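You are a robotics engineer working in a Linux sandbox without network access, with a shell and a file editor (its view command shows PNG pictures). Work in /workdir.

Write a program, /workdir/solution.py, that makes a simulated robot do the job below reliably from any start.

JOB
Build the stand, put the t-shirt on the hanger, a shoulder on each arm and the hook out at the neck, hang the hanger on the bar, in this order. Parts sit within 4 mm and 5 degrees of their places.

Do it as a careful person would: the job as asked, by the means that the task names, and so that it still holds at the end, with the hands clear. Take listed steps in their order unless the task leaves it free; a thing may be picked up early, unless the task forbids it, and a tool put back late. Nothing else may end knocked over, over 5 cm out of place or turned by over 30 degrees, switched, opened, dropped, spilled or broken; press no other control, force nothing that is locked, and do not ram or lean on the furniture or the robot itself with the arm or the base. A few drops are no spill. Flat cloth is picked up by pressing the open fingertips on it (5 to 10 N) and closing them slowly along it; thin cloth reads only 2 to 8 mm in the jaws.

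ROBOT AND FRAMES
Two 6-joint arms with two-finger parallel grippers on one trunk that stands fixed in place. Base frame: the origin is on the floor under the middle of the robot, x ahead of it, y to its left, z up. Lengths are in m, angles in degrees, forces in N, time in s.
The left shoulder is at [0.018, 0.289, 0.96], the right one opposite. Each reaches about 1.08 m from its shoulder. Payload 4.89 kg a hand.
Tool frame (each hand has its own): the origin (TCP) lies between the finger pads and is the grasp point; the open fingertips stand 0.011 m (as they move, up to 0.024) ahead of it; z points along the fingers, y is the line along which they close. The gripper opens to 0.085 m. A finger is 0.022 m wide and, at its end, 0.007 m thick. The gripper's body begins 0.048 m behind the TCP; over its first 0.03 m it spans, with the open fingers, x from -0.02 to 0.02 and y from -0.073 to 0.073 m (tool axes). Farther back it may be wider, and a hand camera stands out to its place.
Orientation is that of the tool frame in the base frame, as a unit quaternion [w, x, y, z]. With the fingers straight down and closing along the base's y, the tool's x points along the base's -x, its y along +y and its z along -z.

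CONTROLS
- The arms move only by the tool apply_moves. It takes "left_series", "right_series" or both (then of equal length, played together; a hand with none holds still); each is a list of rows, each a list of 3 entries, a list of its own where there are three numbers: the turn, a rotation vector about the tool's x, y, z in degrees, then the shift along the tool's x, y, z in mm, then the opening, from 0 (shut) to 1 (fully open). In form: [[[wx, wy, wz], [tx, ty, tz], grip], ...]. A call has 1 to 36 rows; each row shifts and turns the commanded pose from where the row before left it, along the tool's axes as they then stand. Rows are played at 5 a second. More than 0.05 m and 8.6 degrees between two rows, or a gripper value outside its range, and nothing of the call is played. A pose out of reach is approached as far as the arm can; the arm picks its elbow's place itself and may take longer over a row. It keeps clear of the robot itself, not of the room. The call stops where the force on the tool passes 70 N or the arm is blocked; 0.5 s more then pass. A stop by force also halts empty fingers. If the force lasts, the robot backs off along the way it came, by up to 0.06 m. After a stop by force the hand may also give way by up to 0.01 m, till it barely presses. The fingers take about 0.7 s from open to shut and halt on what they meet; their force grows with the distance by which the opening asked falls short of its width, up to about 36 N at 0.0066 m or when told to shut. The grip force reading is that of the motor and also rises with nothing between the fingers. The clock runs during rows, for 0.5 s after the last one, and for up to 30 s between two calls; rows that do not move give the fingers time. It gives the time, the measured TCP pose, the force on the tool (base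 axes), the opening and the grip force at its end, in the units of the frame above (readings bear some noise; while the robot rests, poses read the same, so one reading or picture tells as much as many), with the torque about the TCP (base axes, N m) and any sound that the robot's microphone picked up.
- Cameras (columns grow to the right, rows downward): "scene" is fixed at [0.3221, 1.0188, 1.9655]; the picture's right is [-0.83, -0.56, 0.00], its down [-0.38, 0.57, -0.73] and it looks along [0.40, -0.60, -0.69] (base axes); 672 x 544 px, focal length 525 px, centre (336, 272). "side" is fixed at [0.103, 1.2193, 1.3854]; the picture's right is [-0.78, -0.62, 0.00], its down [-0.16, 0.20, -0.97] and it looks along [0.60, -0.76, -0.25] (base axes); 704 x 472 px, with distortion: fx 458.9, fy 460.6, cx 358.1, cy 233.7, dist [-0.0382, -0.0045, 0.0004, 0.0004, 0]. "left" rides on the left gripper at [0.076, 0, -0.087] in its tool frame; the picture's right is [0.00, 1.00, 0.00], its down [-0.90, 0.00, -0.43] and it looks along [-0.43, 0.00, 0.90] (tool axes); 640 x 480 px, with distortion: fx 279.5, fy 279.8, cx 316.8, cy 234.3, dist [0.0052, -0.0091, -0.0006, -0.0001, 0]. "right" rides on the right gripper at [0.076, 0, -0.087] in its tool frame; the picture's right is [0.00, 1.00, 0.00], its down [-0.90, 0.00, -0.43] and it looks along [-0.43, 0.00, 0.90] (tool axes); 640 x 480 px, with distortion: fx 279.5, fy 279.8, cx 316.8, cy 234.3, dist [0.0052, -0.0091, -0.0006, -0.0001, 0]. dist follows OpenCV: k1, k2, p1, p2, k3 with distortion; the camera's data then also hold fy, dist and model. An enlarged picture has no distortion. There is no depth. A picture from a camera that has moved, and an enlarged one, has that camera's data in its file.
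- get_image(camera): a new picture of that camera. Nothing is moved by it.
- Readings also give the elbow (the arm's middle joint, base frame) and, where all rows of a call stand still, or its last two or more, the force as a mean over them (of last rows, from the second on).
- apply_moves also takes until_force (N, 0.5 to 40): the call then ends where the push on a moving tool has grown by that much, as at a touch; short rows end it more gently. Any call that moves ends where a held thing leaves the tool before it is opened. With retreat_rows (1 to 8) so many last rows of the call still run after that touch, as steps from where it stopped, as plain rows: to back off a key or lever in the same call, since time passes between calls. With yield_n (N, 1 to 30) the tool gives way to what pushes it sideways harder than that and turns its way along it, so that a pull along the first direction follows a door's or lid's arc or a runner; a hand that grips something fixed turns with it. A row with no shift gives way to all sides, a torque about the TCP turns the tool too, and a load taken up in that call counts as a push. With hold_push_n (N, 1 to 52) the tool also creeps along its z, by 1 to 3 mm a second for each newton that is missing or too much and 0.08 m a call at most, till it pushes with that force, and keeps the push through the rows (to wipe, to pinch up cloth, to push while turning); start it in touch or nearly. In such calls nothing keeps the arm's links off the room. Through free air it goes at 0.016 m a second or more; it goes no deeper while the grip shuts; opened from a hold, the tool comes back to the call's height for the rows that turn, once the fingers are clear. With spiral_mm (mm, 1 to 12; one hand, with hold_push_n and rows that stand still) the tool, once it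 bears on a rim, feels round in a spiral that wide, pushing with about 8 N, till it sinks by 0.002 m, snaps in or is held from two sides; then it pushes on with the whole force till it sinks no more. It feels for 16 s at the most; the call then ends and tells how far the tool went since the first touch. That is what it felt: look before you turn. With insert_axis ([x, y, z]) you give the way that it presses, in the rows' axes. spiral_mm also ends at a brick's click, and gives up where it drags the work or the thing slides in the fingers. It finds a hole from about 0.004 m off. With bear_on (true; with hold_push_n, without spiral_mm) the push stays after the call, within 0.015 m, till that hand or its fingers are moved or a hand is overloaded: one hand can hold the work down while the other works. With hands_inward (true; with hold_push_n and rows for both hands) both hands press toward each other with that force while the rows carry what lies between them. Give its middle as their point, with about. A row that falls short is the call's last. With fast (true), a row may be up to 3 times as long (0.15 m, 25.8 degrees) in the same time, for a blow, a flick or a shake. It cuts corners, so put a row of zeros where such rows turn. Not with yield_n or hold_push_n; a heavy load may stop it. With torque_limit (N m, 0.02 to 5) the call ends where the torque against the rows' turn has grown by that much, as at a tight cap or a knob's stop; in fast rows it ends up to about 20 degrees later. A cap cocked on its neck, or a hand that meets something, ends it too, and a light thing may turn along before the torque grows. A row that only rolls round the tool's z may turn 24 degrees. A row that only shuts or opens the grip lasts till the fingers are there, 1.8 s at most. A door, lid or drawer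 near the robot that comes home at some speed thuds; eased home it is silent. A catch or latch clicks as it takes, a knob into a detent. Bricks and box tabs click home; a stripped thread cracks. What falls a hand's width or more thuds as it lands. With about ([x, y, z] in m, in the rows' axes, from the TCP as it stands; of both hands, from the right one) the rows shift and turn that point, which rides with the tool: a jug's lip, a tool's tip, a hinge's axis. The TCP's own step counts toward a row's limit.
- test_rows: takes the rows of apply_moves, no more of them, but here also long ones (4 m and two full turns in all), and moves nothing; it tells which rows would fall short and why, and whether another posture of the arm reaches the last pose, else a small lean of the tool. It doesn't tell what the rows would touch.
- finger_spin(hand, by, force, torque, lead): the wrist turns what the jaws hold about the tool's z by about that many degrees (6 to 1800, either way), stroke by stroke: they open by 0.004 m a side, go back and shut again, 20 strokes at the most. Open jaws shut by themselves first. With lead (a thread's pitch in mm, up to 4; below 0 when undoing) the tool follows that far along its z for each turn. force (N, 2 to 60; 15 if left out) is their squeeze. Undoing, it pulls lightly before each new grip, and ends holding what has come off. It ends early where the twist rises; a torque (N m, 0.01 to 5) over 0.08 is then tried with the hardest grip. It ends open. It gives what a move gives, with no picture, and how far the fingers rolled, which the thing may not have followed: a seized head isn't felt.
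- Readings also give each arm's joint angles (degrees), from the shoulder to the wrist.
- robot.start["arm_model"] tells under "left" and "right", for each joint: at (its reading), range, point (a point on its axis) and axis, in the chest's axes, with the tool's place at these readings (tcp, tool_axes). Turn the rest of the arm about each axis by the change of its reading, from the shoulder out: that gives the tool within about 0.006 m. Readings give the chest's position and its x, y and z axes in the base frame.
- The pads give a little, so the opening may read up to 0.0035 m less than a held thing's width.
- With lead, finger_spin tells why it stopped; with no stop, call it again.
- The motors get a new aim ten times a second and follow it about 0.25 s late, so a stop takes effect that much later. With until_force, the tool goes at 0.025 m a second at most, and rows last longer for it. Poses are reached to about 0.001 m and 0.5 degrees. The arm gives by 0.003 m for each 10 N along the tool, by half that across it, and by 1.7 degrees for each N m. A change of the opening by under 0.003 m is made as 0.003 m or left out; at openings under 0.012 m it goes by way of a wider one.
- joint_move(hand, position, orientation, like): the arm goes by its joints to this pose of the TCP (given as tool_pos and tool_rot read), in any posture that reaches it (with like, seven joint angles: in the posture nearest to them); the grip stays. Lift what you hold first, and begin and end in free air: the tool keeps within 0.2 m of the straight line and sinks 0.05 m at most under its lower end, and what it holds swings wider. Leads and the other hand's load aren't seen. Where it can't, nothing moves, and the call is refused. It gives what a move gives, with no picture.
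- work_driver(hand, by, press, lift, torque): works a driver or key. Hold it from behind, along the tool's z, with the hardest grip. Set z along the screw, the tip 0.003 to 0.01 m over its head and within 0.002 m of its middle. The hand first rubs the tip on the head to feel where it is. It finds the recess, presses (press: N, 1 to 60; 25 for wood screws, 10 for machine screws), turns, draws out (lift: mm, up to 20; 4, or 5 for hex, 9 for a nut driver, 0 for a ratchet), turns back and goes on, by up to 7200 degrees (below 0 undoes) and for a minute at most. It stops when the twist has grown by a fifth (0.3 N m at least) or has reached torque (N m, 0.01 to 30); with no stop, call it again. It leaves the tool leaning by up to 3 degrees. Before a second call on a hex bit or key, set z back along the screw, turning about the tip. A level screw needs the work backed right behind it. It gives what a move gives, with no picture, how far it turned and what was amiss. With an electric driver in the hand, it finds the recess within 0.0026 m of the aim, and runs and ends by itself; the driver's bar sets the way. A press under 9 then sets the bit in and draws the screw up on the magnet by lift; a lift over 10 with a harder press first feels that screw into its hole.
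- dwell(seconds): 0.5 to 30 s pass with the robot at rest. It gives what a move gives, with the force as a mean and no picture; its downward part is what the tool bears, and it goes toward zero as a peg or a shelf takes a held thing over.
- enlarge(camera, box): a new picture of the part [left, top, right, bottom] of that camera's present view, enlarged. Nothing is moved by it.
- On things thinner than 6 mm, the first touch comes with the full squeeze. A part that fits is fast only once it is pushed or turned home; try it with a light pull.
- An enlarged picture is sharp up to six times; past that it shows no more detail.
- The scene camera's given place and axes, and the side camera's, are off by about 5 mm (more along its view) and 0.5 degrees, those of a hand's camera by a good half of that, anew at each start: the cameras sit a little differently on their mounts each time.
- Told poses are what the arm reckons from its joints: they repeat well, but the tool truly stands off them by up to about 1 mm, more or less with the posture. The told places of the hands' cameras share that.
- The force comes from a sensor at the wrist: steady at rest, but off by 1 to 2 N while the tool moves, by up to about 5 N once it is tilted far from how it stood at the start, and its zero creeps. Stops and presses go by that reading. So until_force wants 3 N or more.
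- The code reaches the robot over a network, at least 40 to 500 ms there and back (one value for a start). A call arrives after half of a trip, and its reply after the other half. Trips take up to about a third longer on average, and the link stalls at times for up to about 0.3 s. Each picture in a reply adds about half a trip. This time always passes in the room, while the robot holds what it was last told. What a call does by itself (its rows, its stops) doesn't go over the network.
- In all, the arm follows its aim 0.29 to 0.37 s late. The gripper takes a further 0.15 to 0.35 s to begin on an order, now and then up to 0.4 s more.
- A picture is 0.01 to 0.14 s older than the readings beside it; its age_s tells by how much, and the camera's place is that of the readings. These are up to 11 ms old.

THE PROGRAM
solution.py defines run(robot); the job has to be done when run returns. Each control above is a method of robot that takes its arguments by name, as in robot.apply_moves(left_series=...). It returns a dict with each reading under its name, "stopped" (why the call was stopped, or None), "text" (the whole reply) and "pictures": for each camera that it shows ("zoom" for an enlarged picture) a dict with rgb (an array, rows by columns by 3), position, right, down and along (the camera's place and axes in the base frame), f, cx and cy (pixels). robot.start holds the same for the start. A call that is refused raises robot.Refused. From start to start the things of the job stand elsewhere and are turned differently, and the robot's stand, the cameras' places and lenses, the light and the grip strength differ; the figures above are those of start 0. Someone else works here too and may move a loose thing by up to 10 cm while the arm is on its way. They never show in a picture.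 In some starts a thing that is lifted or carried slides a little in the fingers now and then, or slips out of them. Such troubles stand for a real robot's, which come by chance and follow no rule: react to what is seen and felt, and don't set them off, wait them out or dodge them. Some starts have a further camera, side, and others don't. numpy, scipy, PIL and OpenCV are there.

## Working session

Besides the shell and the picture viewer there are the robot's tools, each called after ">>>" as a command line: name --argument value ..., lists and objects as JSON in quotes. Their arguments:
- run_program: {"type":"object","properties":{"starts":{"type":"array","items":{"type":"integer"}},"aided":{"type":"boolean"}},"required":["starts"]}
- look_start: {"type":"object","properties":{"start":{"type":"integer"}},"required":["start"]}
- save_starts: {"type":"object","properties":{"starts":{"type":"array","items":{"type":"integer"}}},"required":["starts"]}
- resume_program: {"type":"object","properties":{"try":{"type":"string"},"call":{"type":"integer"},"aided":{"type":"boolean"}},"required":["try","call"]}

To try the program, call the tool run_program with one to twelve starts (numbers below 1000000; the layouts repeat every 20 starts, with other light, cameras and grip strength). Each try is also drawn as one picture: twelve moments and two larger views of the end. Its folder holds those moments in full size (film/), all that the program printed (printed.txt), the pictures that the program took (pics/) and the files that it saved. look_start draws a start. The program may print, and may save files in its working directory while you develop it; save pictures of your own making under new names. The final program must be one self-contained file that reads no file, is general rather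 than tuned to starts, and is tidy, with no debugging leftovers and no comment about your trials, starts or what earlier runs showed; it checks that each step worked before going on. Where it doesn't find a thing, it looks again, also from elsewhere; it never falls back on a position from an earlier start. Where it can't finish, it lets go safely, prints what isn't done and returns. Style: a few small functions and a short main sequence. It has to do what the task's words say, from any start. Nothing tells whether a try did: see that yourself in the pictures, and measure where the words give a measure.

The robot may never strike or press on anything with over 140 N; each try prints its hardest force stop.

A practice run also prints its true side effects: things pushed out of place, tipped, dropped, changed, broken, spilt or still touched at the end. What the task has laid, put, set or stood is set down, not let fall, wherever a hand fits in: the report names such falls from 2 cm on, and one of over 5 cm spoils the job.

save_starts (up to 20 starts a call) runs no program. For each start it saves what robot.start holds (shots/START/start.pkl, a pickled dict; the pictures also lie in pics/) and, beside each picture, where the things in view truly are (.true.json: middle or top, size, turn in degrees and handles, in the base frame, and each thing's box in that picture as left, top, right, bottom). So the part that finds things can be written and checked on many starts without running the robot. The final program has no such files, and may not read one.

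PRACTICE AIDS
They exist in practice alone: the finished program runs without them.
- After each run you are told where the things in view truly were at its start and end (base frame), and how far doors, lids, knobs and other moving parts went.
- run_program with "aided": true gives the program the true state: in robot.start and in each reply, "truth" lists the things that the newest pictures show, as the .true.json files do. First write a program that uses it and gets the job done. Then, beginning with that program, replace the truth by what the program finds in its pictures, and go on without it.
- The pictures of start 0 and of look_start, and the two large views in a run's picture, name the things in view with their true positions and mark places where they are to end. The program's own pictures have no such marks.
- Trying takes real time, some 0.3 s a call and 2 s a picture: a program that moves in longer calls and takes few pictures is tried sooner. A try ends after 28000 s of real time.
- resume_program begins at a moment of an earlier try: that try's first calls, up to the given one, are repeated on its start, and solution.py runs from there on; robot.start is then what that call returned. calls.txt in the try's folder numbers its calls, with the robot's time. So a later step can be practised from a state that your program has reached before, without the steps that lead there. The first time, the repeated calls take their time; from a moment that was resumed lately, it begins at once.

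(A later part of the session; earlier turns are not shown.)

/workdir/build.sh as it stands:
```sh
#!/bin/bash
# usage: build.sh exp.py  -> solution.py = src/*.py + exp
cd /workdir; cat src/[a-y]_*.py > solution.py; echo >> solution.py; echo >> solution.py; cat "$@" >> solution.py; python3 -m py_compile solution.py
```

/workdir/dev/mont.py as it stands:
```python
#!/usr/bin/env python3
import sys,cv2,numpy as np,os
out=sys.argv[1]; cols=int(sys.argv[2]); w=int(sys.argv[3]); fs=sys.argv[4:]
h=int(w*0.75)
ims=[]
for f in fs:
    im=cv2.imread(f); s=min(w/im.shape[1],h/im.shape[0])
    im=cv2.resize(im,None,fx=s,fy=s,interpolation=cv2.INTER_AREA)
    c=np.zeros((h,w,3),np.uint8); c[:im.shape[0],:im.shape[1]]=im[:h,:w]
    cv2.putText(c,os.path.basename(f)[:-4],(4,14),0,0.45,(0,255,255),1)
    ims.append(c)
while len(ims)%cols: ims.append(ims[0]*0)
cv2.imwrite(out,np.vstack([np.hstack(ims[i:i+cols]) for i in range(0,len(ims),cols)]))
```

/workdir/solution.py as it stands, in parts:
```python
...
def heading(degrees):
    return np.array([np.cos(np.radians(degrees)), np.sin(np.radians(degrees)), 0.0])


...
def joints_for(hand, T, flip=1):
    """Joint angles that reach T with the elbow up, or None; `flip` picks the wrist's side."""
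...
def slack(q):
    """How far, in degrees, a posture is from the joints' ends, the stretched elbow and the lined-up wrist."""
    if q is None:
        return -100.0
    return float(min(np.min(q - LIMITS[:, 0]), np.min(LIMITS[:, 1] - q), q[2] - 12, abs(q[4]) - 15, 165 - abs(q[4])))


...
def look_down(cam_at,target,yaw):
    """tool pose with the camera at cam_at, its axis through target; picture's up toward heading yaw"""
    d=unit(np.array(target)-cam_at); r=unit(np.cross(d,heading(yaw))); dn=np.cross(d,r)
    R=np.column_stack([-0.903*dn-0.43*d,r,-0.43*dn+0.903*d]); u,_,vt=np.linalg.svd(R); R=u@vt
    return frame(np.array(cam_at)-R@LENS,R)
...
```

```bash
cd /workdir && cat exp/common.py exp/sh10.py dev/fake.py
```

```text
import time
def shirt(rig):
    return [t for t in rig.now['truth'] if t['name']=='t-shirt'][0]
def stamp(rig,msg=''):
    print(f"[{time.strftime('%H:%M:%S')} t={rig.now['clock']}] {msg} gaps {rig.gap('left')} {rig.gap('right')} F {rig.force('left')} {rig.force('right')}", flush=True)
def tell(rig):
    s=shirt(rig); print('   own',s['own_corners'],'neck',s['neck'],'open',s['lies_open'],'c',s['centre'], flush=True)
def save(name,pic):
    im=pic['rgb']
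    if pic['down'][2]>0.2: im=im[::-1,::-1]
    cv2.imwrite(name+'.png',np.ascontiguousarray(im[...,::-1]))
def pinch(rig,hand,p,yaw,lean=0,opening=0.5):
    T=tool([p[0],p[1],0.85],yaw,lean)
    rig.go(hand,[T,shifted(T,-0.095*Z)],grips={hand:opening})
    s=rig.go(hand,shifted(T,-0.125*Z),step=0.005,options=dict(until_force=4))
    stamp(rig,f'touch {s} {rig.pose(hand)[:3,3]}')
    s=rig.play({hand:[rig.pose(hand)]*4},{hand:[opening*.6,opening*.3,0,0]},hold_push_n=6)
    stamp(rig,f'pinch {s} {rig.pose(hand)[:3,3]}')
def layout(rig):
    b=[t for t in rig.robot.start['truth'] if t['name']=='rail base'][0]['centre']
    L=[(.857,.092),(.846,-.191),(.882,-.073),(.856,.036),(.903,.053),(.908,-.017),(.947,-.068),(.906,-.087),(.899,-.039),(.915,-.058),(.913,-.038),(.901,-.022),(.888,.003),(.927,-.067),(.897,.083),(.926,-.033),(.915,.01),(.91,-.022),(.916,-.052),(.939,-.061)]
    return int(np.argmin(np.linalg.norm(np.array(L)-b[:2],axis=1)))
FAST=dict(step=0.048,swing=8.5)
def mv(rig,**a):
    goals={h:a[h] for h in HANDS if h in a}
    for h,g in goals.items():
        at=rig.pose(h)
        for T in (g if isinstance(g,list) else [g]):
            for s in np.linspace(0.1,1,10):
                q=joints_for(h,blend(at,T,s))
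                if slack(q)<0: raise Failed(f'{h} no reach {q} {T[:3,3]}')
            at=T
    a={**FAST,**a}
    s=rig.move(**a)
    if s: raise Failed(s)
    for h,g in goals.items():
        T=g[-1] if isinstance(g,list) else g
        e=np.linalg.norm(rig.pose(h)[:3,3]-T[:3,3])
        if e>0.01: raise Failed(f'{h} short by {e} '+rig.now['text'][:300])
def eye(cam_at,target,roll=0,up=12):
    """tool pose whose camera sits at cam_at and has target `up` degrees off tool z toward the fingers"""
    d=unit(np.array(target)-cam_at)
    T=tool([0,0,0],yaw_of(d),90+np.degrees(np.arcsin(d[2]))-up)
    T[:3,3]=np.array(cam_at)-T[:3,:3]@LENS
    return T
def take_sleeve(rig):
    sh=[t for t in rig.robot.start['truth'] if t['name']=='t-shirt'][0]
    p=np.array(sh['corners'][0])
    T=tool([p[0],p[1],0.85],-45)
    mv(rig,left=[T,shifted(T,-0.106*Z)],grips={'left':0.6})
    rig.jaws('left',0,1)
    stamp(rig,'closed')
    return p
def truth(rig,name): return [t for t in rig.now['truth'] if t['name']==name]
def hanger_frame(t):
    u=heading(t['yaw']); v=heading(t['yaw']+90)
    return frame([t['centre'][0],t['centre'][1],0.7425],np.column_stack([u,v,Z]))
GR=aim([0.017,0.060,0],[-0.567,-0.824,0],[-0.824,0.567,0])
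def fetch_hanger(rig,GR=GR,vh=-115):
    H=hanger_frame([t for t in rig.robot.start['truth'] if t['name']=='hanger'][0])
    for lean in (10,15,20,25,30,35):
        z=np.array([0,np.sin(np.radians(lean)),-np.cos(np.radians(lean))])
        GL=aim(np.array([0,-0.0975,0])-0.008*z,z,X)
        if min(slack(joints_for('left',shifted(H@GL,dz*Z))) for dz in (0,0.08))>8: break
    T=H@GL
    mv(rig,left=[shifted(T,[-0.1,0,0.15]),shifted(T,0.05*Z)],grips={'left':0.35})
    mv(rig,left=T,step=0.02)
    rig.jaws('left',0,1); stamp(rig,f'hanger gripped lean {lean}')
    mv(rig,left=[shifted(T,0.05*Z),shifted(T,[-0.15,-0.05,0.25])])
    H2=frame([0.62,0.08,1.12],np.column_stack([heading(vh-90),heading(vh),Z]))
    TR=H2@GR
    back=shifted(TR,-0.08*TR[:3,2])
    mv(rig,left=H2@GL,right=back,grips={'right':0.5})
    mv(rig,right=TR,step=0.02)
    save('handover',rig.picture('right'))
    rig.jaws('right',0,1); stamp(rig,'right gripped')
    rig.jaws('left',0.4,1)
    mv(rig,left=shifted(rig.pose('left'),-0.1*rig.pose('left')[:3,2]))
    rig.picture('right'); print(truth(rig,'hanger'),H2[:3,3])
def hanger_at(point,uv,f,tilt):
    a=np.radians(tilt); F=heading(f)
    u=Z*np.cos(a)-F*np.sin(a); v=-F*np.cos(a)-Z*np.sin(a)
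    return frame(np.array(point)-uv[0]*u-uv[1]*v,np.column_stack([u,v,np.cross(u,v)]))
TIP=(-0.184,-0.080); APEX=(0,0.013)
def stem_grasp(H):
    for lean in range(0,70,2):
        z=np.array([0,np.sin(np.radians(lean)),-np.cos(np.radians(lean))])
        G=aim(np.array([0,0.025,0])-0.006*z,z,-Y)
        if min(slack(joints_for('left',shifted(H@G,dz*Z))) for dz in (0,0.05))>3: return G
def hang_pose(point,uv,phi,e=Y):
    """hanger frame: -u tip toward e at phi=0, down at 90; point uv at `point`"""
    a=np.radians(phi); u=-e*np.cos(a)+Z*np.sin(a); v=Z*np.cos(a)+e*np.sin(a)
    return frame(np.array(point)-uv[0]*u-uv[1]*v,np.column_stack([u,v,np.cross(u,v)]))
def dark_hole(pic):
    im=cv2.GaussianBlur(pic['rgb'].astype(np.float32),(0,0),1.2); r,g,b=im[...,0],im[...,1],im[...,2]
    cloth=(r>1.3*g+1)&(b>0.8*g)&(r<170)
    level=np.median(r[cloth])
    lab,n=ndimage.label(ndimage.binary_opening(cloth&(r<0.35*level),iterations=2))
    if not n: return None
    k=1+np.argmax(ndimage.sum(lab>0,lab,range(1,n+1))); return lab==k
def meet(lines):
    A=sum(np.eye(3)-np.outer(d,d) for p,d in lines); b=sum((np.eye(3)-np.outer(d,d))@p for p,d in lines)
    return np.linalg.solve(A,b)
def look_down(cam_at,target,yaw):
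    """tool pose with the camera at cam_at, its axis through target; picture's up toward heading yaw"""
    d=unit(np.array(target)-cam_at); r=unit(np.cross(d,heading(yaw))); dn=np.cross(d,r)
    R=np.column_stack([-0.903*dn-0.43*d,r,-0.43*dn+0.903*d]); u,_,vt=np.linalg.svd(R); R=u@vt
    return frame(np.array(cam_at)-R@LENS,R)
def run(robot):
    rig=Rig(robot)
    n=layout(rig)
    two=(0.03,-0.012,0.018,0,0.45,0); edge=(0.032,-0.016,-0.03,-20,0.3,0.02)
    az,(gf,gl,gu,r,op,slide),hroll,hlean,pend={16:(-110,two,90,90,15),18:(-110,two,90,65,45),11:(-110,two,60,80,30),
      15:(-100,two,110,80,15),13:(-120,two,90,80,30),14:(-100,edge,90,80,30),0:(-100,edge,120,70,30)}[n]
    log=open('log.txt','w')
    def note(m):
        log.write(f"t={rig.now['clock']} {m} gaps {rig.gap('left')} {rig.gap('right')} F {rig.force('right')} {[(t['yaw'],t['tilt']) for t in truth(rig,'hanger')]}\n"); log.flush()
    H0=hanger_frame(truth(rig,'hanger')[0])
    C=np.array([0.63,0.24,1.40]); f=45; F=heading(f); L=heading(f+90); roll=-130-(az+110)
    def hand(p,r=0): return frame(p,turn(F,r)@aim(p,F,-Z)[:3,:3])
    N=np.array([0.6,0.19,1.13])
    mv(rig,left=tool([0.6,0.45,1.05],-45),right=hand(N-0.15*F))
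    p=take_sleeve(rig)
    mv(rig,left=[tool([p[0],p[1],1.0],-45),tool(C+[0,0.12,0],-20,15,roll/2),tool(C,-20,15,roll)],rest=6)
    rig.picture('right')
    d=wrap(az-yaw_of(np.array(shirt(rig)['neck'])-C-[0.002,0.008,0])); roll-=d
    if abs(d)>7:
        mv(rig,left=tool(C,-20,15,roll),swing=4,rest=4)
    save('a',rig.picture('right'))
    N=np.array(shirt(rig)['neck']); a=yaw_of(N-C-[0.002,0.008,0]); note(f'a roll {roll} az {a}')
    G=N+0.032*heading(a-90)+0.058*Z+gf*F+gl*L+gu*Z
    mv(rig,right=[hand(G-0.065*F,r),hand(G-0.045*F,r),hand(G-0.03*F,r),hand(G-0.015*F,r),hand(G,r),hand(G+slide*Z+0.3*slide*L,r)],grips={'right':op})
    save('c',rig.picture('right'))
    rig.jaws('right',0,1); note('grasp')
    if rig.gap('right')<0.0007: return
    hd=30; P=np.array([0.58,0.0,1.30]); TR=tool(P,hd,hlean,hroll)
    mv(rig,left=tool([0.73,0.22,1.28],-20,20,roll*0.6),right=tool([0.61,0.17,1.19],40,85,hroll*0.7))
    rig.jaws('left',0.35,1)
    M=P+0.06*heading(hd+70)-0.05*Z
    views=[look_down(M+[-0.03,0.13,0.2],M,0),look_down(M+[0.06,0.14,0.18],M,-20)]
    mv(rig,left=[tool([0.68,0.3,1.36],-10,20,roll*0.2),views[0]],right=[tool([0.58,0.05,1.27],hd,hlean,hroll),TR],rest=4)
    lines=[]
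    for k,V in enumerate(views):
        if k: mv(rig,left=V)
        pic=zoom_on(rig,'left',M,0.3); m=dark_hole(pic)
        if m is not None:
            yy,xx=np.nonzero(m); lines.append((np.array(pic['position']),rays(pic,[xx.mean(),yy.mean()]))); pts=np.column_stack([xx,yy])
            pic['rgb']=pic['rgb'].copy(); cv2.circle(pic['rgb'],(int(xx.mean()),int(yy.mean())),3,(0,255,0),-1)
        save(f'v{k}',pic)
    save('vr',rig.picture('right'))
    if len(lines)<2: return
    N=meet(lines); E=P+0.02*TR[:3,2]
    ea=np.clip(yaw_of(N-E),55,120); note(f'hole {N-P} az {yaw_of(N-E):.0f} miss {[round(float(np.linalg.norm(np.cross(N-p,d))),4) for p,d in lines]}')
    if np.linalg.norm(N-M)>0.1: return
    G=stem_grasp(H0); T=H0@G; tip=(-0.184,-0.080); e=heading(ea)
    mv(rig,left=[tool([0.68,0.35,1.25],0,10),shifted(T,[-0.12,0,0.2]),shifted(T,0.04*Z),shifted(T,0.02*Z),T])
    rig.jaws('left',0,1)
    mv(rig,left=[shifted(T,0.04*Z),tool([0.72,0.42,1.05],0,45),hang_pose(N+0.12*e+0.06*Z,tip,100,e)@G,hang_pose(N+0.01*e+0.05*Z,tip,100,e)@G])
    def snap(name):
        save(name,rig.picture('right')); save(name+'l',rig.picture('left')); save(name+'s',zoom_on(rig,'scene',P+[0,0.08,-0.08],0.7)); note(name)
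    mv(rig,left=[hang_pose(N+0.002*e,tip,100,e)@G,hang_pose(N-0.07*Z,tip,95,e)@G],step=0.017); snap('h')
    e=heading(hd+50); E=P+0.024*TR[:3,2]+0.014*heading(hd-40)
    steps=[[(-0.04,-0.135,88),(0.04,-0.125,70),(0.11,-0.115,(70+pend)/2)],[(0.15,-0.11,pend),(0.18,-0.107,pend)],[(0.205,-0.10,pend)],[(0.228,-0.09,pend)],[(0.228,-0.05,pend),(0.2,-0.02,pend/2),(0.13,0.0,0)]]
    for k,st in enumerate(steps):
        mv(rig,left=[hang_pose(E,(u,v),phi,e)@G for u,v,phi in st],step=0.025,swing=7,rest=1); snap(f'i{k}')
        if rig.gap('right')<0.0007 or np.linalg.norm(rig.force('right'))>55: return
        if k==2 and np.linalg.norm(rig.force('right'))<6: return
    rig.jaws('right',0.5,1)
    mv(rig,right=[tool(P-0.06*heading(hd),hd,hlean,hroll/2),tool([0.42,-0.08,1.3],20,85,0)],rest=2); snap('z')
"""kinematic dry run of solution.py: python3 dev/fake.py START"""
import sys,pickle,json,glob,numpy as np,os
src=open('/workdir/solution.py').read(); G={}; exec(compile(src,'solution.py','exec'),G)
from scipy.spatial.transform import Rotation
if 'dark_hole' in G:
    def dh(pic):
        m=np.zeros((480,640),bool); m[240,320]=1; return m
    G['dark_hole']=dh; G['meet']=lambda l: np.array([0.58+float(os.environ.get('DX',0)),0.07,1.25])
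os.makedirs('/tmp/fk',exist_ok=True); os.chdir('/tmp/fk')
class Fake:
    class Refused(Exception): pass
    def __init__(s,n):
        s.start=pickle.load(open(f'/workdir/shots/{n}/start.pkl','rb'))
        th={}
        for f in glob.glob(f'/workdir/shots/{n}/pics/*.true.json'):
            for x in json.load(open(f))['things']: th[(x['name'],tuple(x['centre']))]=x
        s.start['truth']=list(th.values()); s.now=dict(s.start)
        for t in s.start['truth']:
            if t['name']=='t-shirt': t['neck']=[0.63,0.19,1.08]
        s.T={h:G['Rig'](s).pose(h) for h in ('left','right')}
    def apply_moves(s,**a):
        for h in s.T:
            for w,t,g in a.get(h+'_series',[]):
                assert np.linalg.norm(w)<8.6*(3 if a.get('fast') else 1)+1e-6 and np.linalg.norm(t)<50*(3 if a.get('fast') else 1)+1e-6
                s.T[h]=s.T[h]@G['frame'](np.array(t)/1000,Rotation.from_rotvec(np.radians(w)).as_matrix())
                s.now[h+'_finger_gap']=max(0.002,g*0.085)
            q=G['joints_for'](h,s.T[h])
            x,y,z,w=Rotation.from_matrix(s.T[h][:3,:3]).as_quat()
            s.now[h+'_tool_rot']=[w,x,y,z]; s.now[h+'_tool_pos']=list(s.T[h][:3,3])
            if q is not None: s.now[h+'_joint angles']=list(np.insert(q,2,0))
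        s.now['clock']=round(s.now['clock']+0.7+0.2*max(len(a.get(h+'_series',[])) for h in s.T),1)
        return dict(s.now)
        
    def dwell(s,seconds): s.now['clock']+=seconds; return dict(s.now)
    def get_image(s,camera):
        if s.now['right_tool_pos'][2]>1.31 and s.now['clock']>10:
            for t in s.start['truth']:
                if t['name']=='t-shirt': t['neck']=[0.6,0.005,1.25]
        s.now['right_force']=[0,8,0]
        return dict(s.now,pictures=s.start['pictures'])
    def enlarge(s,camera,box): return dict(s.now,pictures={'zoom':s.start['pictures'][camera]})
np.set_printoptions(precision=3,suppress=True,linewidth=200)
for n in sys.argv[1:]:
    import io,contextlib,traceback
    buf=io.StringIO(); r=Fake(int(n))
    try:
        with contextlib.redirect_stdout(buf): G['run'](r)
        print(n,'ok',r.now['clock'])
    except Exception as e:
        print(n,buf.getvalue()[-200:]); tb=traceback.extract_tb(e.__traceback__); print(" > ".join(f"{f.name}:{f.lineno}" for f in tb[1:]), repr(e)[:200])
```

```bash
cd /workdir && sed -i 's/r=unit(np.cross(d,heading(yaw))); dn/r=unit(np.cross(d,-heading(yaw))); dn/' exp/common.py && ./build.sh exp/common.py exp/sh10.py && python3 dev/fake.py 16 18 11 15 13 14 0; DX=0.06 python3 dev/fake.py 16 18 11 15 13 14 0;  DX=-0.05 python3 dev/fake.py 16 18 11 15 13 14 0; ls runs | tail -20
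```

```text
16 [22:29:42 t=6.3] closed gaps 0.002 0.085 F [0. 0. 0.] [0. 0. 0.]

run:405 > mv:292 Failed('left no reach None [0.63  0.122 1.344]')
18 [22:29:42 t=6.3] closed gaps 0.002 0.085 F [0. 0. 0.] [0. 0. 0.]

run:405 > mv:292 Failed('left no reach None [0.63  0.122 1.344]')
11 [22:29:42 t=6.3] closed gaps 0.002 0.085 F [0. 0. 0.] [0. 0. 0.]

run:405 > mv:292 Failed('left no reach None [0.63  0.122 1.344]')
15 [22:29:42 t=6.3] closed gaps 0.002 0.085 F [0. 0. 0.] [0. 0. 0.]

run:405 > mv:292 Failed('left no reach None [0.63  0.122 1.344]')
13 [22:29:42 t=6.3] closed gaps 0.002 0.085 F [0. 0. 0.] [0. 0. 0.]

run:405 > mv:292 Failed('left no reach None [0.63  0.122 1.344]')
14 [22:29:42 t=6.5] closed gaps 0.002 0.085 F [0. 0. 0.] [0. 0. 0.]

run:405 > mv:292 Failed('left no reach None [0.63  0.122 1.344]')
0 [22:29:42 t=6.5] closed gaps 0.002 0.085 F [0. 0. 0.] [0. 0. 0.]

run:405 > mv:292 Failed('left no reach None [0.63  0.122 1.344]')
16 [22:29:43 t=6.3] closed gaps 0.002 0.085 F [0. 0. 0.] [0. 0. 0.]

run:405 > mv:292 Failed('left no reach None [0.63  0.122 1.344]')
18 [22:29:43 t=6.3] closed gaps 0.002 0.085 F [0. 0. 0.] [0. 0. 0.]

run:405 > mv:292 Failed('left no reach None [0.63  0.122 1.344]')
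11 [22:29:43 t=6.3] closed gaps 0.002 0.085 F [0. 0. 0.] [0. 0. 0.]

run:405 > mv:292 Failed('left no reach None [0.63  0.122 1.344]')
15 [22:29:43 t=6.3] closed gaps 0.002 0.085 F [0. 0. 0.] [0. 0. 0.]

run:405 > mv:292 Failed('left no reach None [0.63  0.122 1.344]')
13 [22:29:43 t=6.3] closed gaps 0.002 0.085 F [0. 0. 0.] [0. 0. 0.]

run:405 > mv:292 Failed('left no reach None [0.63  0.122 1.344]')
14 [22:29:44 t=6.5] closed gaps 0.002 0.085 F [0. 0. 0.] [0. 0. 0.]

run:405 > mv:292 Failed('left no reach None [0.63  0.122 1.344]')
0 [22:29:44 t=6.5] closed gaps 0.002 0.085 F [0. 0. 0.] [0. 0. 0.]

run:405 > mv:292 Failed('left no reach None [0.63  0.122 1.344]')
16 [22:29:44 t=6.3] closed gaps 0.002 0.085 F [0. 0. 0.] [0. 0. 0.]

run:405 > mv:292 Failed('left no reach None [0.63  0.122 1.344]')
18 [22:29:45 t=6.3] closed gaps 0.002 0.085 F [0. 0. 0.] [0. 0. 0.]

run:405 > mv:292 Failed('left no reach None [0.63  0.122 1.344]')
11 [22:29:45 t=6.3] closed gaps 0.002 0.085 F [0. 0. 0.] [0. 0. 0.]

run:405 > mv:292 Failed('left no reach None [0.63  0.122 1.344]')
15 [22:29:45 t=6.3] closed gaps 0.002 0.085 F [0. 0. 0.] [0. 0. 0.]

run:405 > mv:292 Failed('left no reach None [0.63  0.122 1.344]')
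13 [22:29:45 t=6.3] closed gaps 0.002 0.085 F [0. 0. 0.] [0. 0. 0.]

run:405 > mv:292 Failed('left no reach None [0.63  0.122 1.344]')
14 [22:29:45 t=6.5] closed gaps 0.002 0.085 F [0. 0. 0.] [0. 0. 0.]

run:405 > mv:292 Failed('left no reach None [0.63  0.122 1.344]')
0 [22:29:45 t=6.5] closed gaps 0.002 0.085 F [0. 0. 0.] [0. 0. 0.]

run:405 > mv:292 Failed('left no reach None [0.63  0.122 1.344]')
010_start0
010_start11
010_start13
010_start15
010_start18
011_start0
011_start11
011_start13
011_start14
011_start15
011_start16
011_start18
012_start11
012_start13
012_start14
012_start15
012_start16
012_start18
013_start11
014_start11
```

```bash
cd /workdir && ls runs/012_start16 runs/011_start16 runs/014_start11 runs/011_start0; cat dev/g.sh; cat exp/sh8.py
```

```text
runs/011_start0:
a.png
b.png
c.png
calls.txt
d.png
ds.png
film
film.png
log.txt
pics
printed.txt
solution.py
v0.png
v1.png
v2.png
v3.png

runs/011_start16:
a.png
b.png
c.png
calls.txt
d.png
ds.png
film
film.png
log.txt
pics
printed.txt
s0.png
s1.png
s2.png
s3.png
s4.png
s5.png
s6.png
s7.png
solution.py
t0.png
t2.png
t4.png
t6.png

runs/012_start16:
a.png
b.png
c.png
calls.txt
d.png
e.png
f.png
film
film.png
fl.png
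fs.png
ft.png
g.png
gl.png
gs.png
log.txt
pics
printed.txt
solution.py

runs/014_start11:
a.png
calls.txt
film
film.png
log.txt
pics
printed.txt
solution.py
#!/bin/bash
# montage with gamma: g.sh cols width files -> /tmp/m1.png
python3 /workdir/dev/mont.py /tmp/m1.png "$@"
python3 -c "
import cv2,numpy as np
im=cv2.imread('/tmp/m1.png'); cv2.imwrite('/tmp/m1.png',(255*(im/255.)**0.6).astype(np.uint8))"
def stem_grasp(H):
    for lean in range(0,70,2):
        z=np.array([0,np.sin(np.radians(lean)),-np.cos(np.radians(lean))])
        G=aim(np.array([0,0.025,0])-0.006*z,z,-Y)
        if min(slack(joints_for('left',shifted(H@G,dz*Z))) for dz in (0,0.05))>3: return G
def hang_pose(point,uv,phi,e=Y):
    """hanger frame: -u tip toward e at phi=0, down at 90; point uv at `point`"""
    a=np.radians(phi); u=-e*np.cos(a)+Z*np.sin(a); v=Z*np.cos(a)+e*np.sin(a)
    return frame(np.array(point)-uv[0]*u-uv[1]*v,np.column_stack([u,v,np.cross(u,v)]))
def run(robot):
    rig=Rig(robot)
    n=layout(rig)
    #        az   fwd  left   up   roll pitch open slide
    az,gf,gl,gu,r,pitch,op,slide={16:(-90,0.028,-0.014,-0.030,-15,0,0.3,0.012),18:(-90,0.03,-0.012,-0.025,-15,25,0.3,0.015),
      14:(-105,0.032,-0.016,-0.035,-20,0,0.3,0.02),
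      15:(-135,0.03,-0.018,0.02,0,0,0.55,0),11:(-110,0.03,-0.012,0.015,0,0,0.45,0),13:(-160,0.025,-0.012,0.015,0,0,0.7,0)}[n]
    log=open('log.txt','w')
    def note(m):
        s=shirt(rig); log.write(f"t={rig.now['clock']} {m} gaps {rig.gap('left')} {rig.gap('right')} F {rig.force('left')} {rig.force('right')} TL {rig.now['left_torque']} neck {s['neck']}\n"); log.flush()
    H0=hanger_frame(truth(rig,'hanger')[0])
    C=np.array([0.63,0.24,1.40]); f=45; F=heading(f); L=heading(f+90); roll=-130-(az+110)
    def hand(p,r=0,pitch=0):
        d=F*np.cos(np.radians(pitch))+Z*np.sin(np.radians(pitch))
        return frame(p,turn(d,r)@aim(p,d,-Z)[:3,:3])
    N=np.array([0.6,0.19,1.13])
    mv(rig,left=tool([0.6,0.45,1.05],-45),right=hand(N-0.15*F))
    p=take_sleeve(rig)
    mv(rig,left=[tool([p[0],p[1],1.0],-45),tool(C+[0,0.12,0],-20,15,roll/2),tool(C,-20,15,roll)],rest=6)
    rig.picture('right'); note('a')
    roll-=wrap(az-yaw_of(np.array(shirt(rig)['neck'])-C-[0.002,0.008,0]))
    mv(rig,left=tool(C,-20,15,roll),swing=4,rest=5)
    save('a',rig.picture('right')); note(f'a roll {roll}')
    N=np.array(shirt(rig)['neck']); a=yaw_of(N-C-[0.002,0.008,0])
    ear=N+0.032*heading(a-90)+0.058*Z
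    G=ear+gf*F+gl*L+gu*Z
    d=hand(G,r,pitch)[:3,2]
    mv(rig,right=hand(G-0.065*d,r,pitch),grips={'right':op})
    save('b',rig.picture('right'))
    mv(rig,right=[hand(G,r,pitch),hand(G+slide*Z+0.3*slide*L,r,pitch)],step=0.015)
    save('c',rig.picture('right'))
    rig.jaws('right',0,1)
    save('d',rig.picture('right')); note('grasp')
    if rig.gap('right')<0.0007: return
    P=np.array([0.6,-0.04,1.33])
    mv(rig,left=tool([0.70,0.22,1.30],-20,15,roll/2),right=tool([0.62,0.06,1.30],45,45))
    rig.jaws('left',0.4,1)
    G=stem_grasp(H0); T=H0@G
    TR=aim(P,Y-Z,Y)
    mv(rig,left=[tool([0.7,0.4,1.3],0,10),shifted(T,[-0.12,0,0.2]),shifted(T,0.05*Z)],right=[tool(P,45,20,60),tool(P,70,30,130),TR],grips={'left':0.35})
    mv(rig,left=T,step=0.025)
    rig.jaws('left',0,1); save('e',rig.picture('right')); note('hanger')
    N=np.array(shirt(rig)['neck']); tip=(-0.184,-0.080)
    mv(rig,left=[shifted(T,0.04*Z),tool([0.75,0.42,1.05],0,45),hang_pose(N+0.14*Y+0.05*Z,tip,120)@G])
    def snap(name,side=True):
        save(name,rig.picture('right')); save(name+'s',zoom_on(rig,'scene',P+[0,0.08,-0.15],0.6))
        if side: save(name+'t',zoom_on(rig,'side',P+[0,0.08,-0.15],0.6))
        save(name+'l',rig.picture('left')); note(name)
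    snap('f')
    N=np.array(shirt(rig)['neck']); log.write(f"{truth(rig,'hanger')} {rig.pose('left')@np.linalg.inv(G)}\n")
    mv(rig,left=hang_pose(N+0.035*Y+0.03*Z,tip,120)@G,step=0.03); snap('g',False)
    mv(rig,left=[hang_pose(N-0.005*Y-0.015*Z,tip,120)@G,hang_pose(N-0.02*Y-0.07*Z,tip,115)@G],step=0.015); snap('h',False)
    E=TR[:3,3]+0.02*TR[:3,2]
    for k,(u,v,phi) in enumerate([(0.06,-0.115,108),(0.12,-0.112,100),(0.15,-0.11,90),(0.175,-0.107,80),(0.198,-0.088,72),(0.198,-0.06,62),(0.15,-0.025,50)]):
        mv(rig,left=hang_pose(E,(u,v),phi)@G,step=0.02,swing=5,rest=2); snap(f'i{k}',k%2==0)
        if rig.gap('right')<0.0007 or np.linalg.norm(rig.force('right'))>50: return
        if k==2 and np.linalg.norm(rig.force('right'))<3: return
    E2=np.array([0.6,-0.04,1.31])
    mv(rig,left=hang_pose(E2,(0.10,-0.01),0)@G,right=shifted(TR,E2-E))
    rig.jaws('right',0.4,1)
    mv(rig,right=shifted(TR,[0,-0.12,0.06]),rest=3); snap('z')
```

```bash
cd /workdir && dev/g.sh 4 480 runs/012_start11/{a,c,d,e,f,fl,fs,ft}.png runs/011_start16/{s0,s3,s5,t4}.png
```

```text
(no output)
```

View /tmp/m1.png

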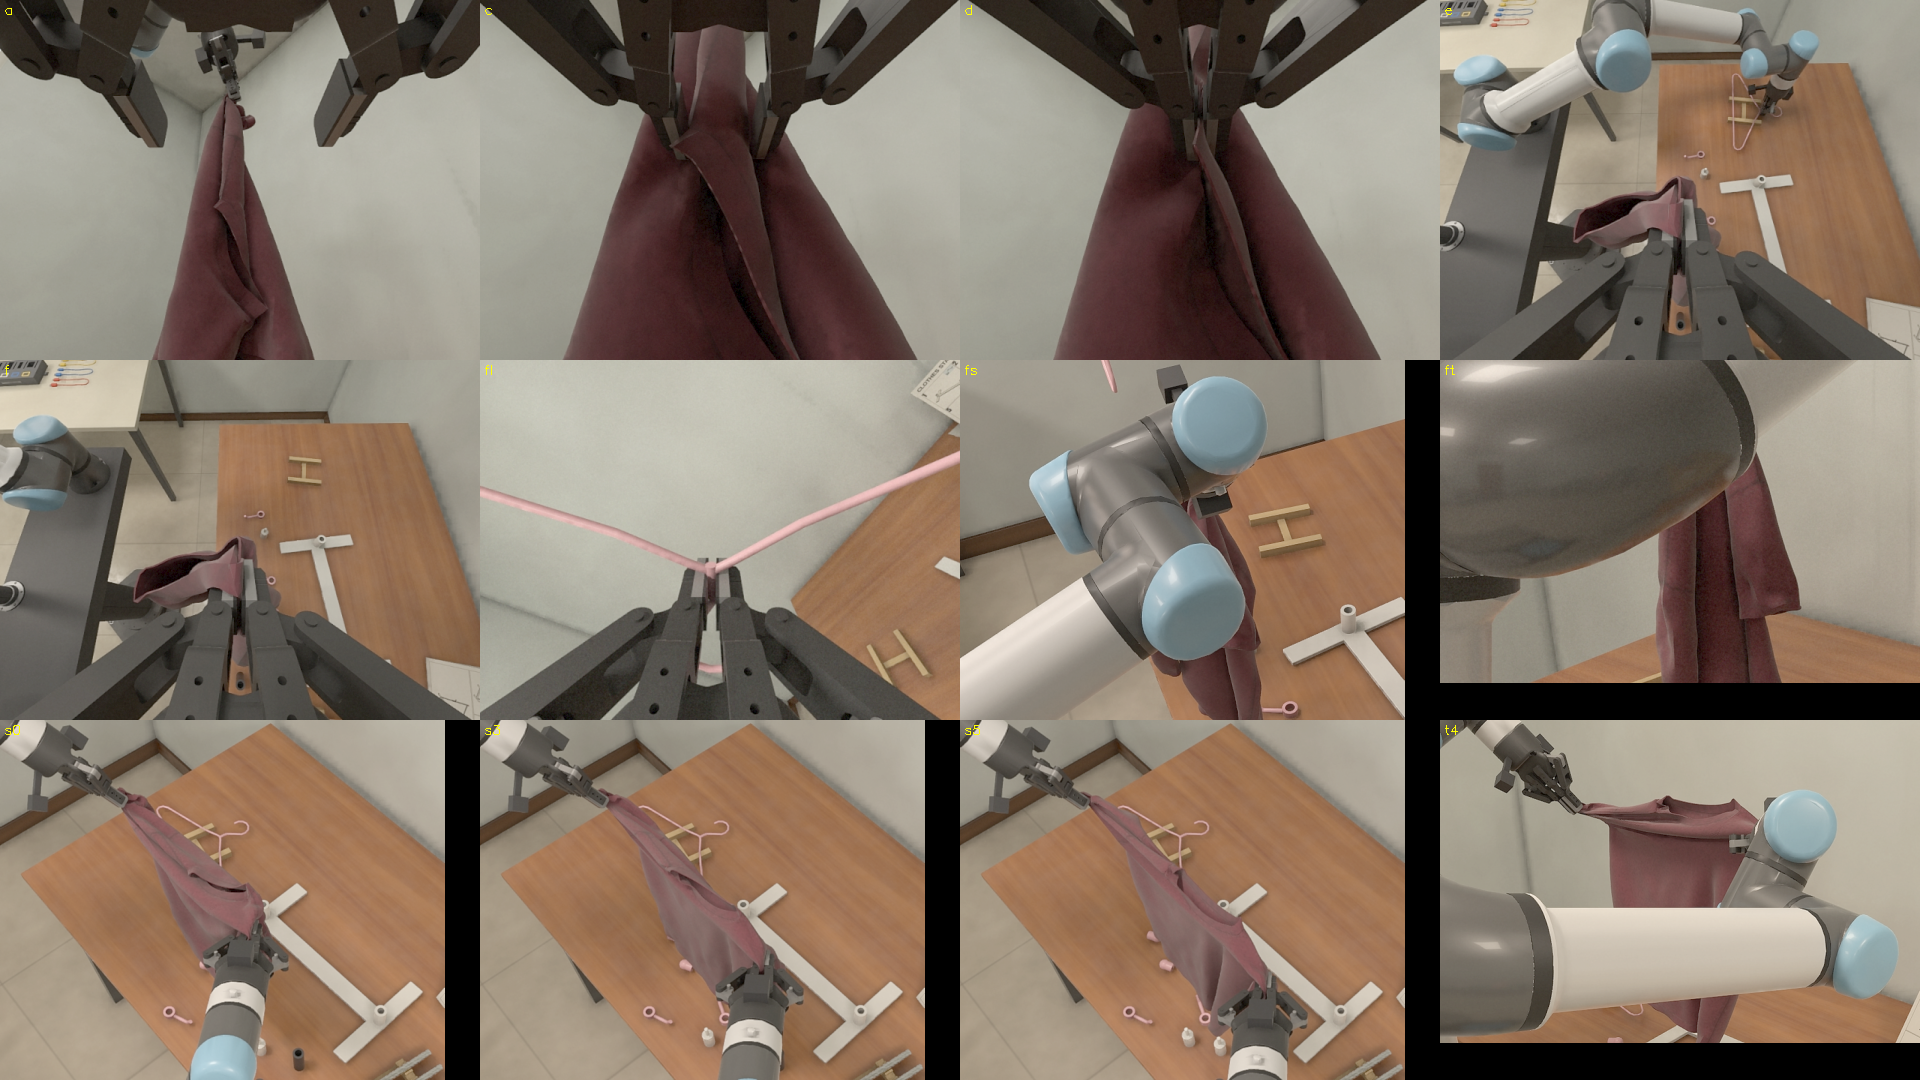

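```bash
cd /workdir && cat > /tmp/s.py <<'E'
import numpy as np
G={}; exec(open('/workdir/solution.py').read(),G); globals().update(G)
np.set_printoptions(precision=2,suppress=True,linewidth=200)
P=np.array([0.58,0,1.30]); M=P+0.06*heading(100)-0.05*Z
for az in (30,60,90,120,150):
  for el in (35,50,65):
    c=M+0.24*(heading(az)*np.cos(np.radians(el))+Z*np.sin(np.radians(el)))
    best=max(((slack(joints_for('left',look_down(c,M,y))),y) for y in range(-180,180,10)))
    T=look_down(c,M,best[1])
    print(az,el,round(best[0]),best[1],T[:3,3]-P,joints_for('left',T))
E
python3 /tmp/s.py
```

```text
30 35 -100 170 [0.06 0.13 0.04] None
30 50 13 140 [0.04 0.12 0.05] [  1.52  28.91  24.63  38.71  52.4  140.89]
30 65 26 130 [0.02 0.11 0.07] [  4.86  18.99  37.88  55.52  57.91 139.17]
60 35 28 -140 [0.02 0.15 0.05] [   0.11   14.8    47.9    58.13   54.87 -147.17]
60 50 32 -150 [0.01 0.12 0.06] [   7.11   12.57   47.06   66.82   66.86 -143.11]
60 65 35 130 [-0.    0.13  0.06] [  0.27   4.05  63.57  75.46  50.22 140.39]
90 35 45 -100 [-0.02  0.15  0.05] [  2.01   2.11  64.8   76.47  60.06 -98.95]
90 50 57 -130 [-0.03  0.13  0.06] [   9.9    -1.97   69.36   90.49   72.64 -117.54]
90 65 47 -150 [-0.04  0.1   0.07] [  18.41    1.18   64.13   90.52   85.97 -128.1 ]
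120 35 64 -100 [-0.08  0.13  0.04] [ 13.54 -16.99  95.68 121.8   79.01 -87.34]
120 50 71 -120 [-0.07  0.11  0.06] [ 21.35  -9.32  82.67 109.87  91.59 -96.99]
120 65 59 -140 [-0.06  0.09  0.07] [  26.85   -2.02   71.39   99.92  100.39 -111.3 ]
150 35 68 -40 [-0.09  0.1   0.05] [ 24.86  -7.71  79.51 102.78  94.63 -19.95]
150 50 52 -70 [-0.08  0.07  0.06] [ 32.87   2.97  63.91  88.16 109.58 -41.86]
150 65 49 -150 [-0.08  0.07  0.06] [  35.86   -3.7    79.49  111.12  115.87 -114.93]
```

```bash
cd /workdir && python3 - <<'E'
s=open('exp/sh10.py').read()
s=s.replace("views=[look_down(M+[-0.03,0.13,0.2],M,0),look_down(M+[0.06,0.14,0.18],M,-20)]","views=[look_down(M+[0.06,0.155,0.19],M,-150),look_down(M+[-0.06,0.15,0.2],M,-130)]")
open('exp/sh10.py','w').write(s)
E
./build.sh exp/common.py exp/sh10.py && python3 dev/fake.py 16 18 11 15 13 14 0; DX=0.06 python3 dev/fake.py 16 18 11 15 13 14 0;  DX=-0.05 python3 dev/fake.py 16 18 11 15 13 14 0
```

```text
16 ok 60.2
18 ok 60.0
11 ok 59.0
15 ok 61.4
13 ok 60.8
14 ok 61.6
0 ok 63.0
16 ok 59.8
18 ok 59.6
11 ok 58.6
15 ok 61.0
13 ok 60.4
14 ok 61.2
0 ok 62.6
16 [22:38:02 t=6.3] closed gaps 0.002 0.085 F [0. 0. 0.] [0. 0. 0.]

run:419 > mv:292 Failed('left no reach [ 39.355 -11.523 101.773 176.167 165.229 103.894] [0.452 0.192 1.463]')
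18 [22:38:03 t=6.3] closed gaps 0.002 0.085 F [0. 0. 0.] [0. 0. 0.]

run:422 > mv:292 Failed('left no reach [ 43.047  -0.58   99.455 187.532 165.013 101.291] [0.456 0.186 1.413]')
11 ok 59.8
15 ok 62.2
13 [22:38:04 t=6.3] closed gaps 0.002 0.085 F [0. 0. 0.] [0. 0. 0.]

run:419 > mv:292 Failed('left no reach [ 38.136 -14.509 102.673 166.458 169.75  111.31 ] [0.398 0.287 1.473]')
14 [22:38:04 t=6.5] closed gaps 0.002 0.085 F [0. 0. 0.] [0. 0. 0.]

run:419 > mv:292 Failed('left no reach [ 37.447 -15.566 104.104 173.086 165.263 105.178] [0.398 0.287 1.473]')
0 [22:38:04 t=6.5] closed gaps 0.002 0.085 F [0. 0. 0.] [0. 0. 0.]

run:419 > mv:292 Failed('left no reach [ 41.521  -5.955  97.945 179.228 165.444 102.65 ] [0.452 0.193 1.463]')
```

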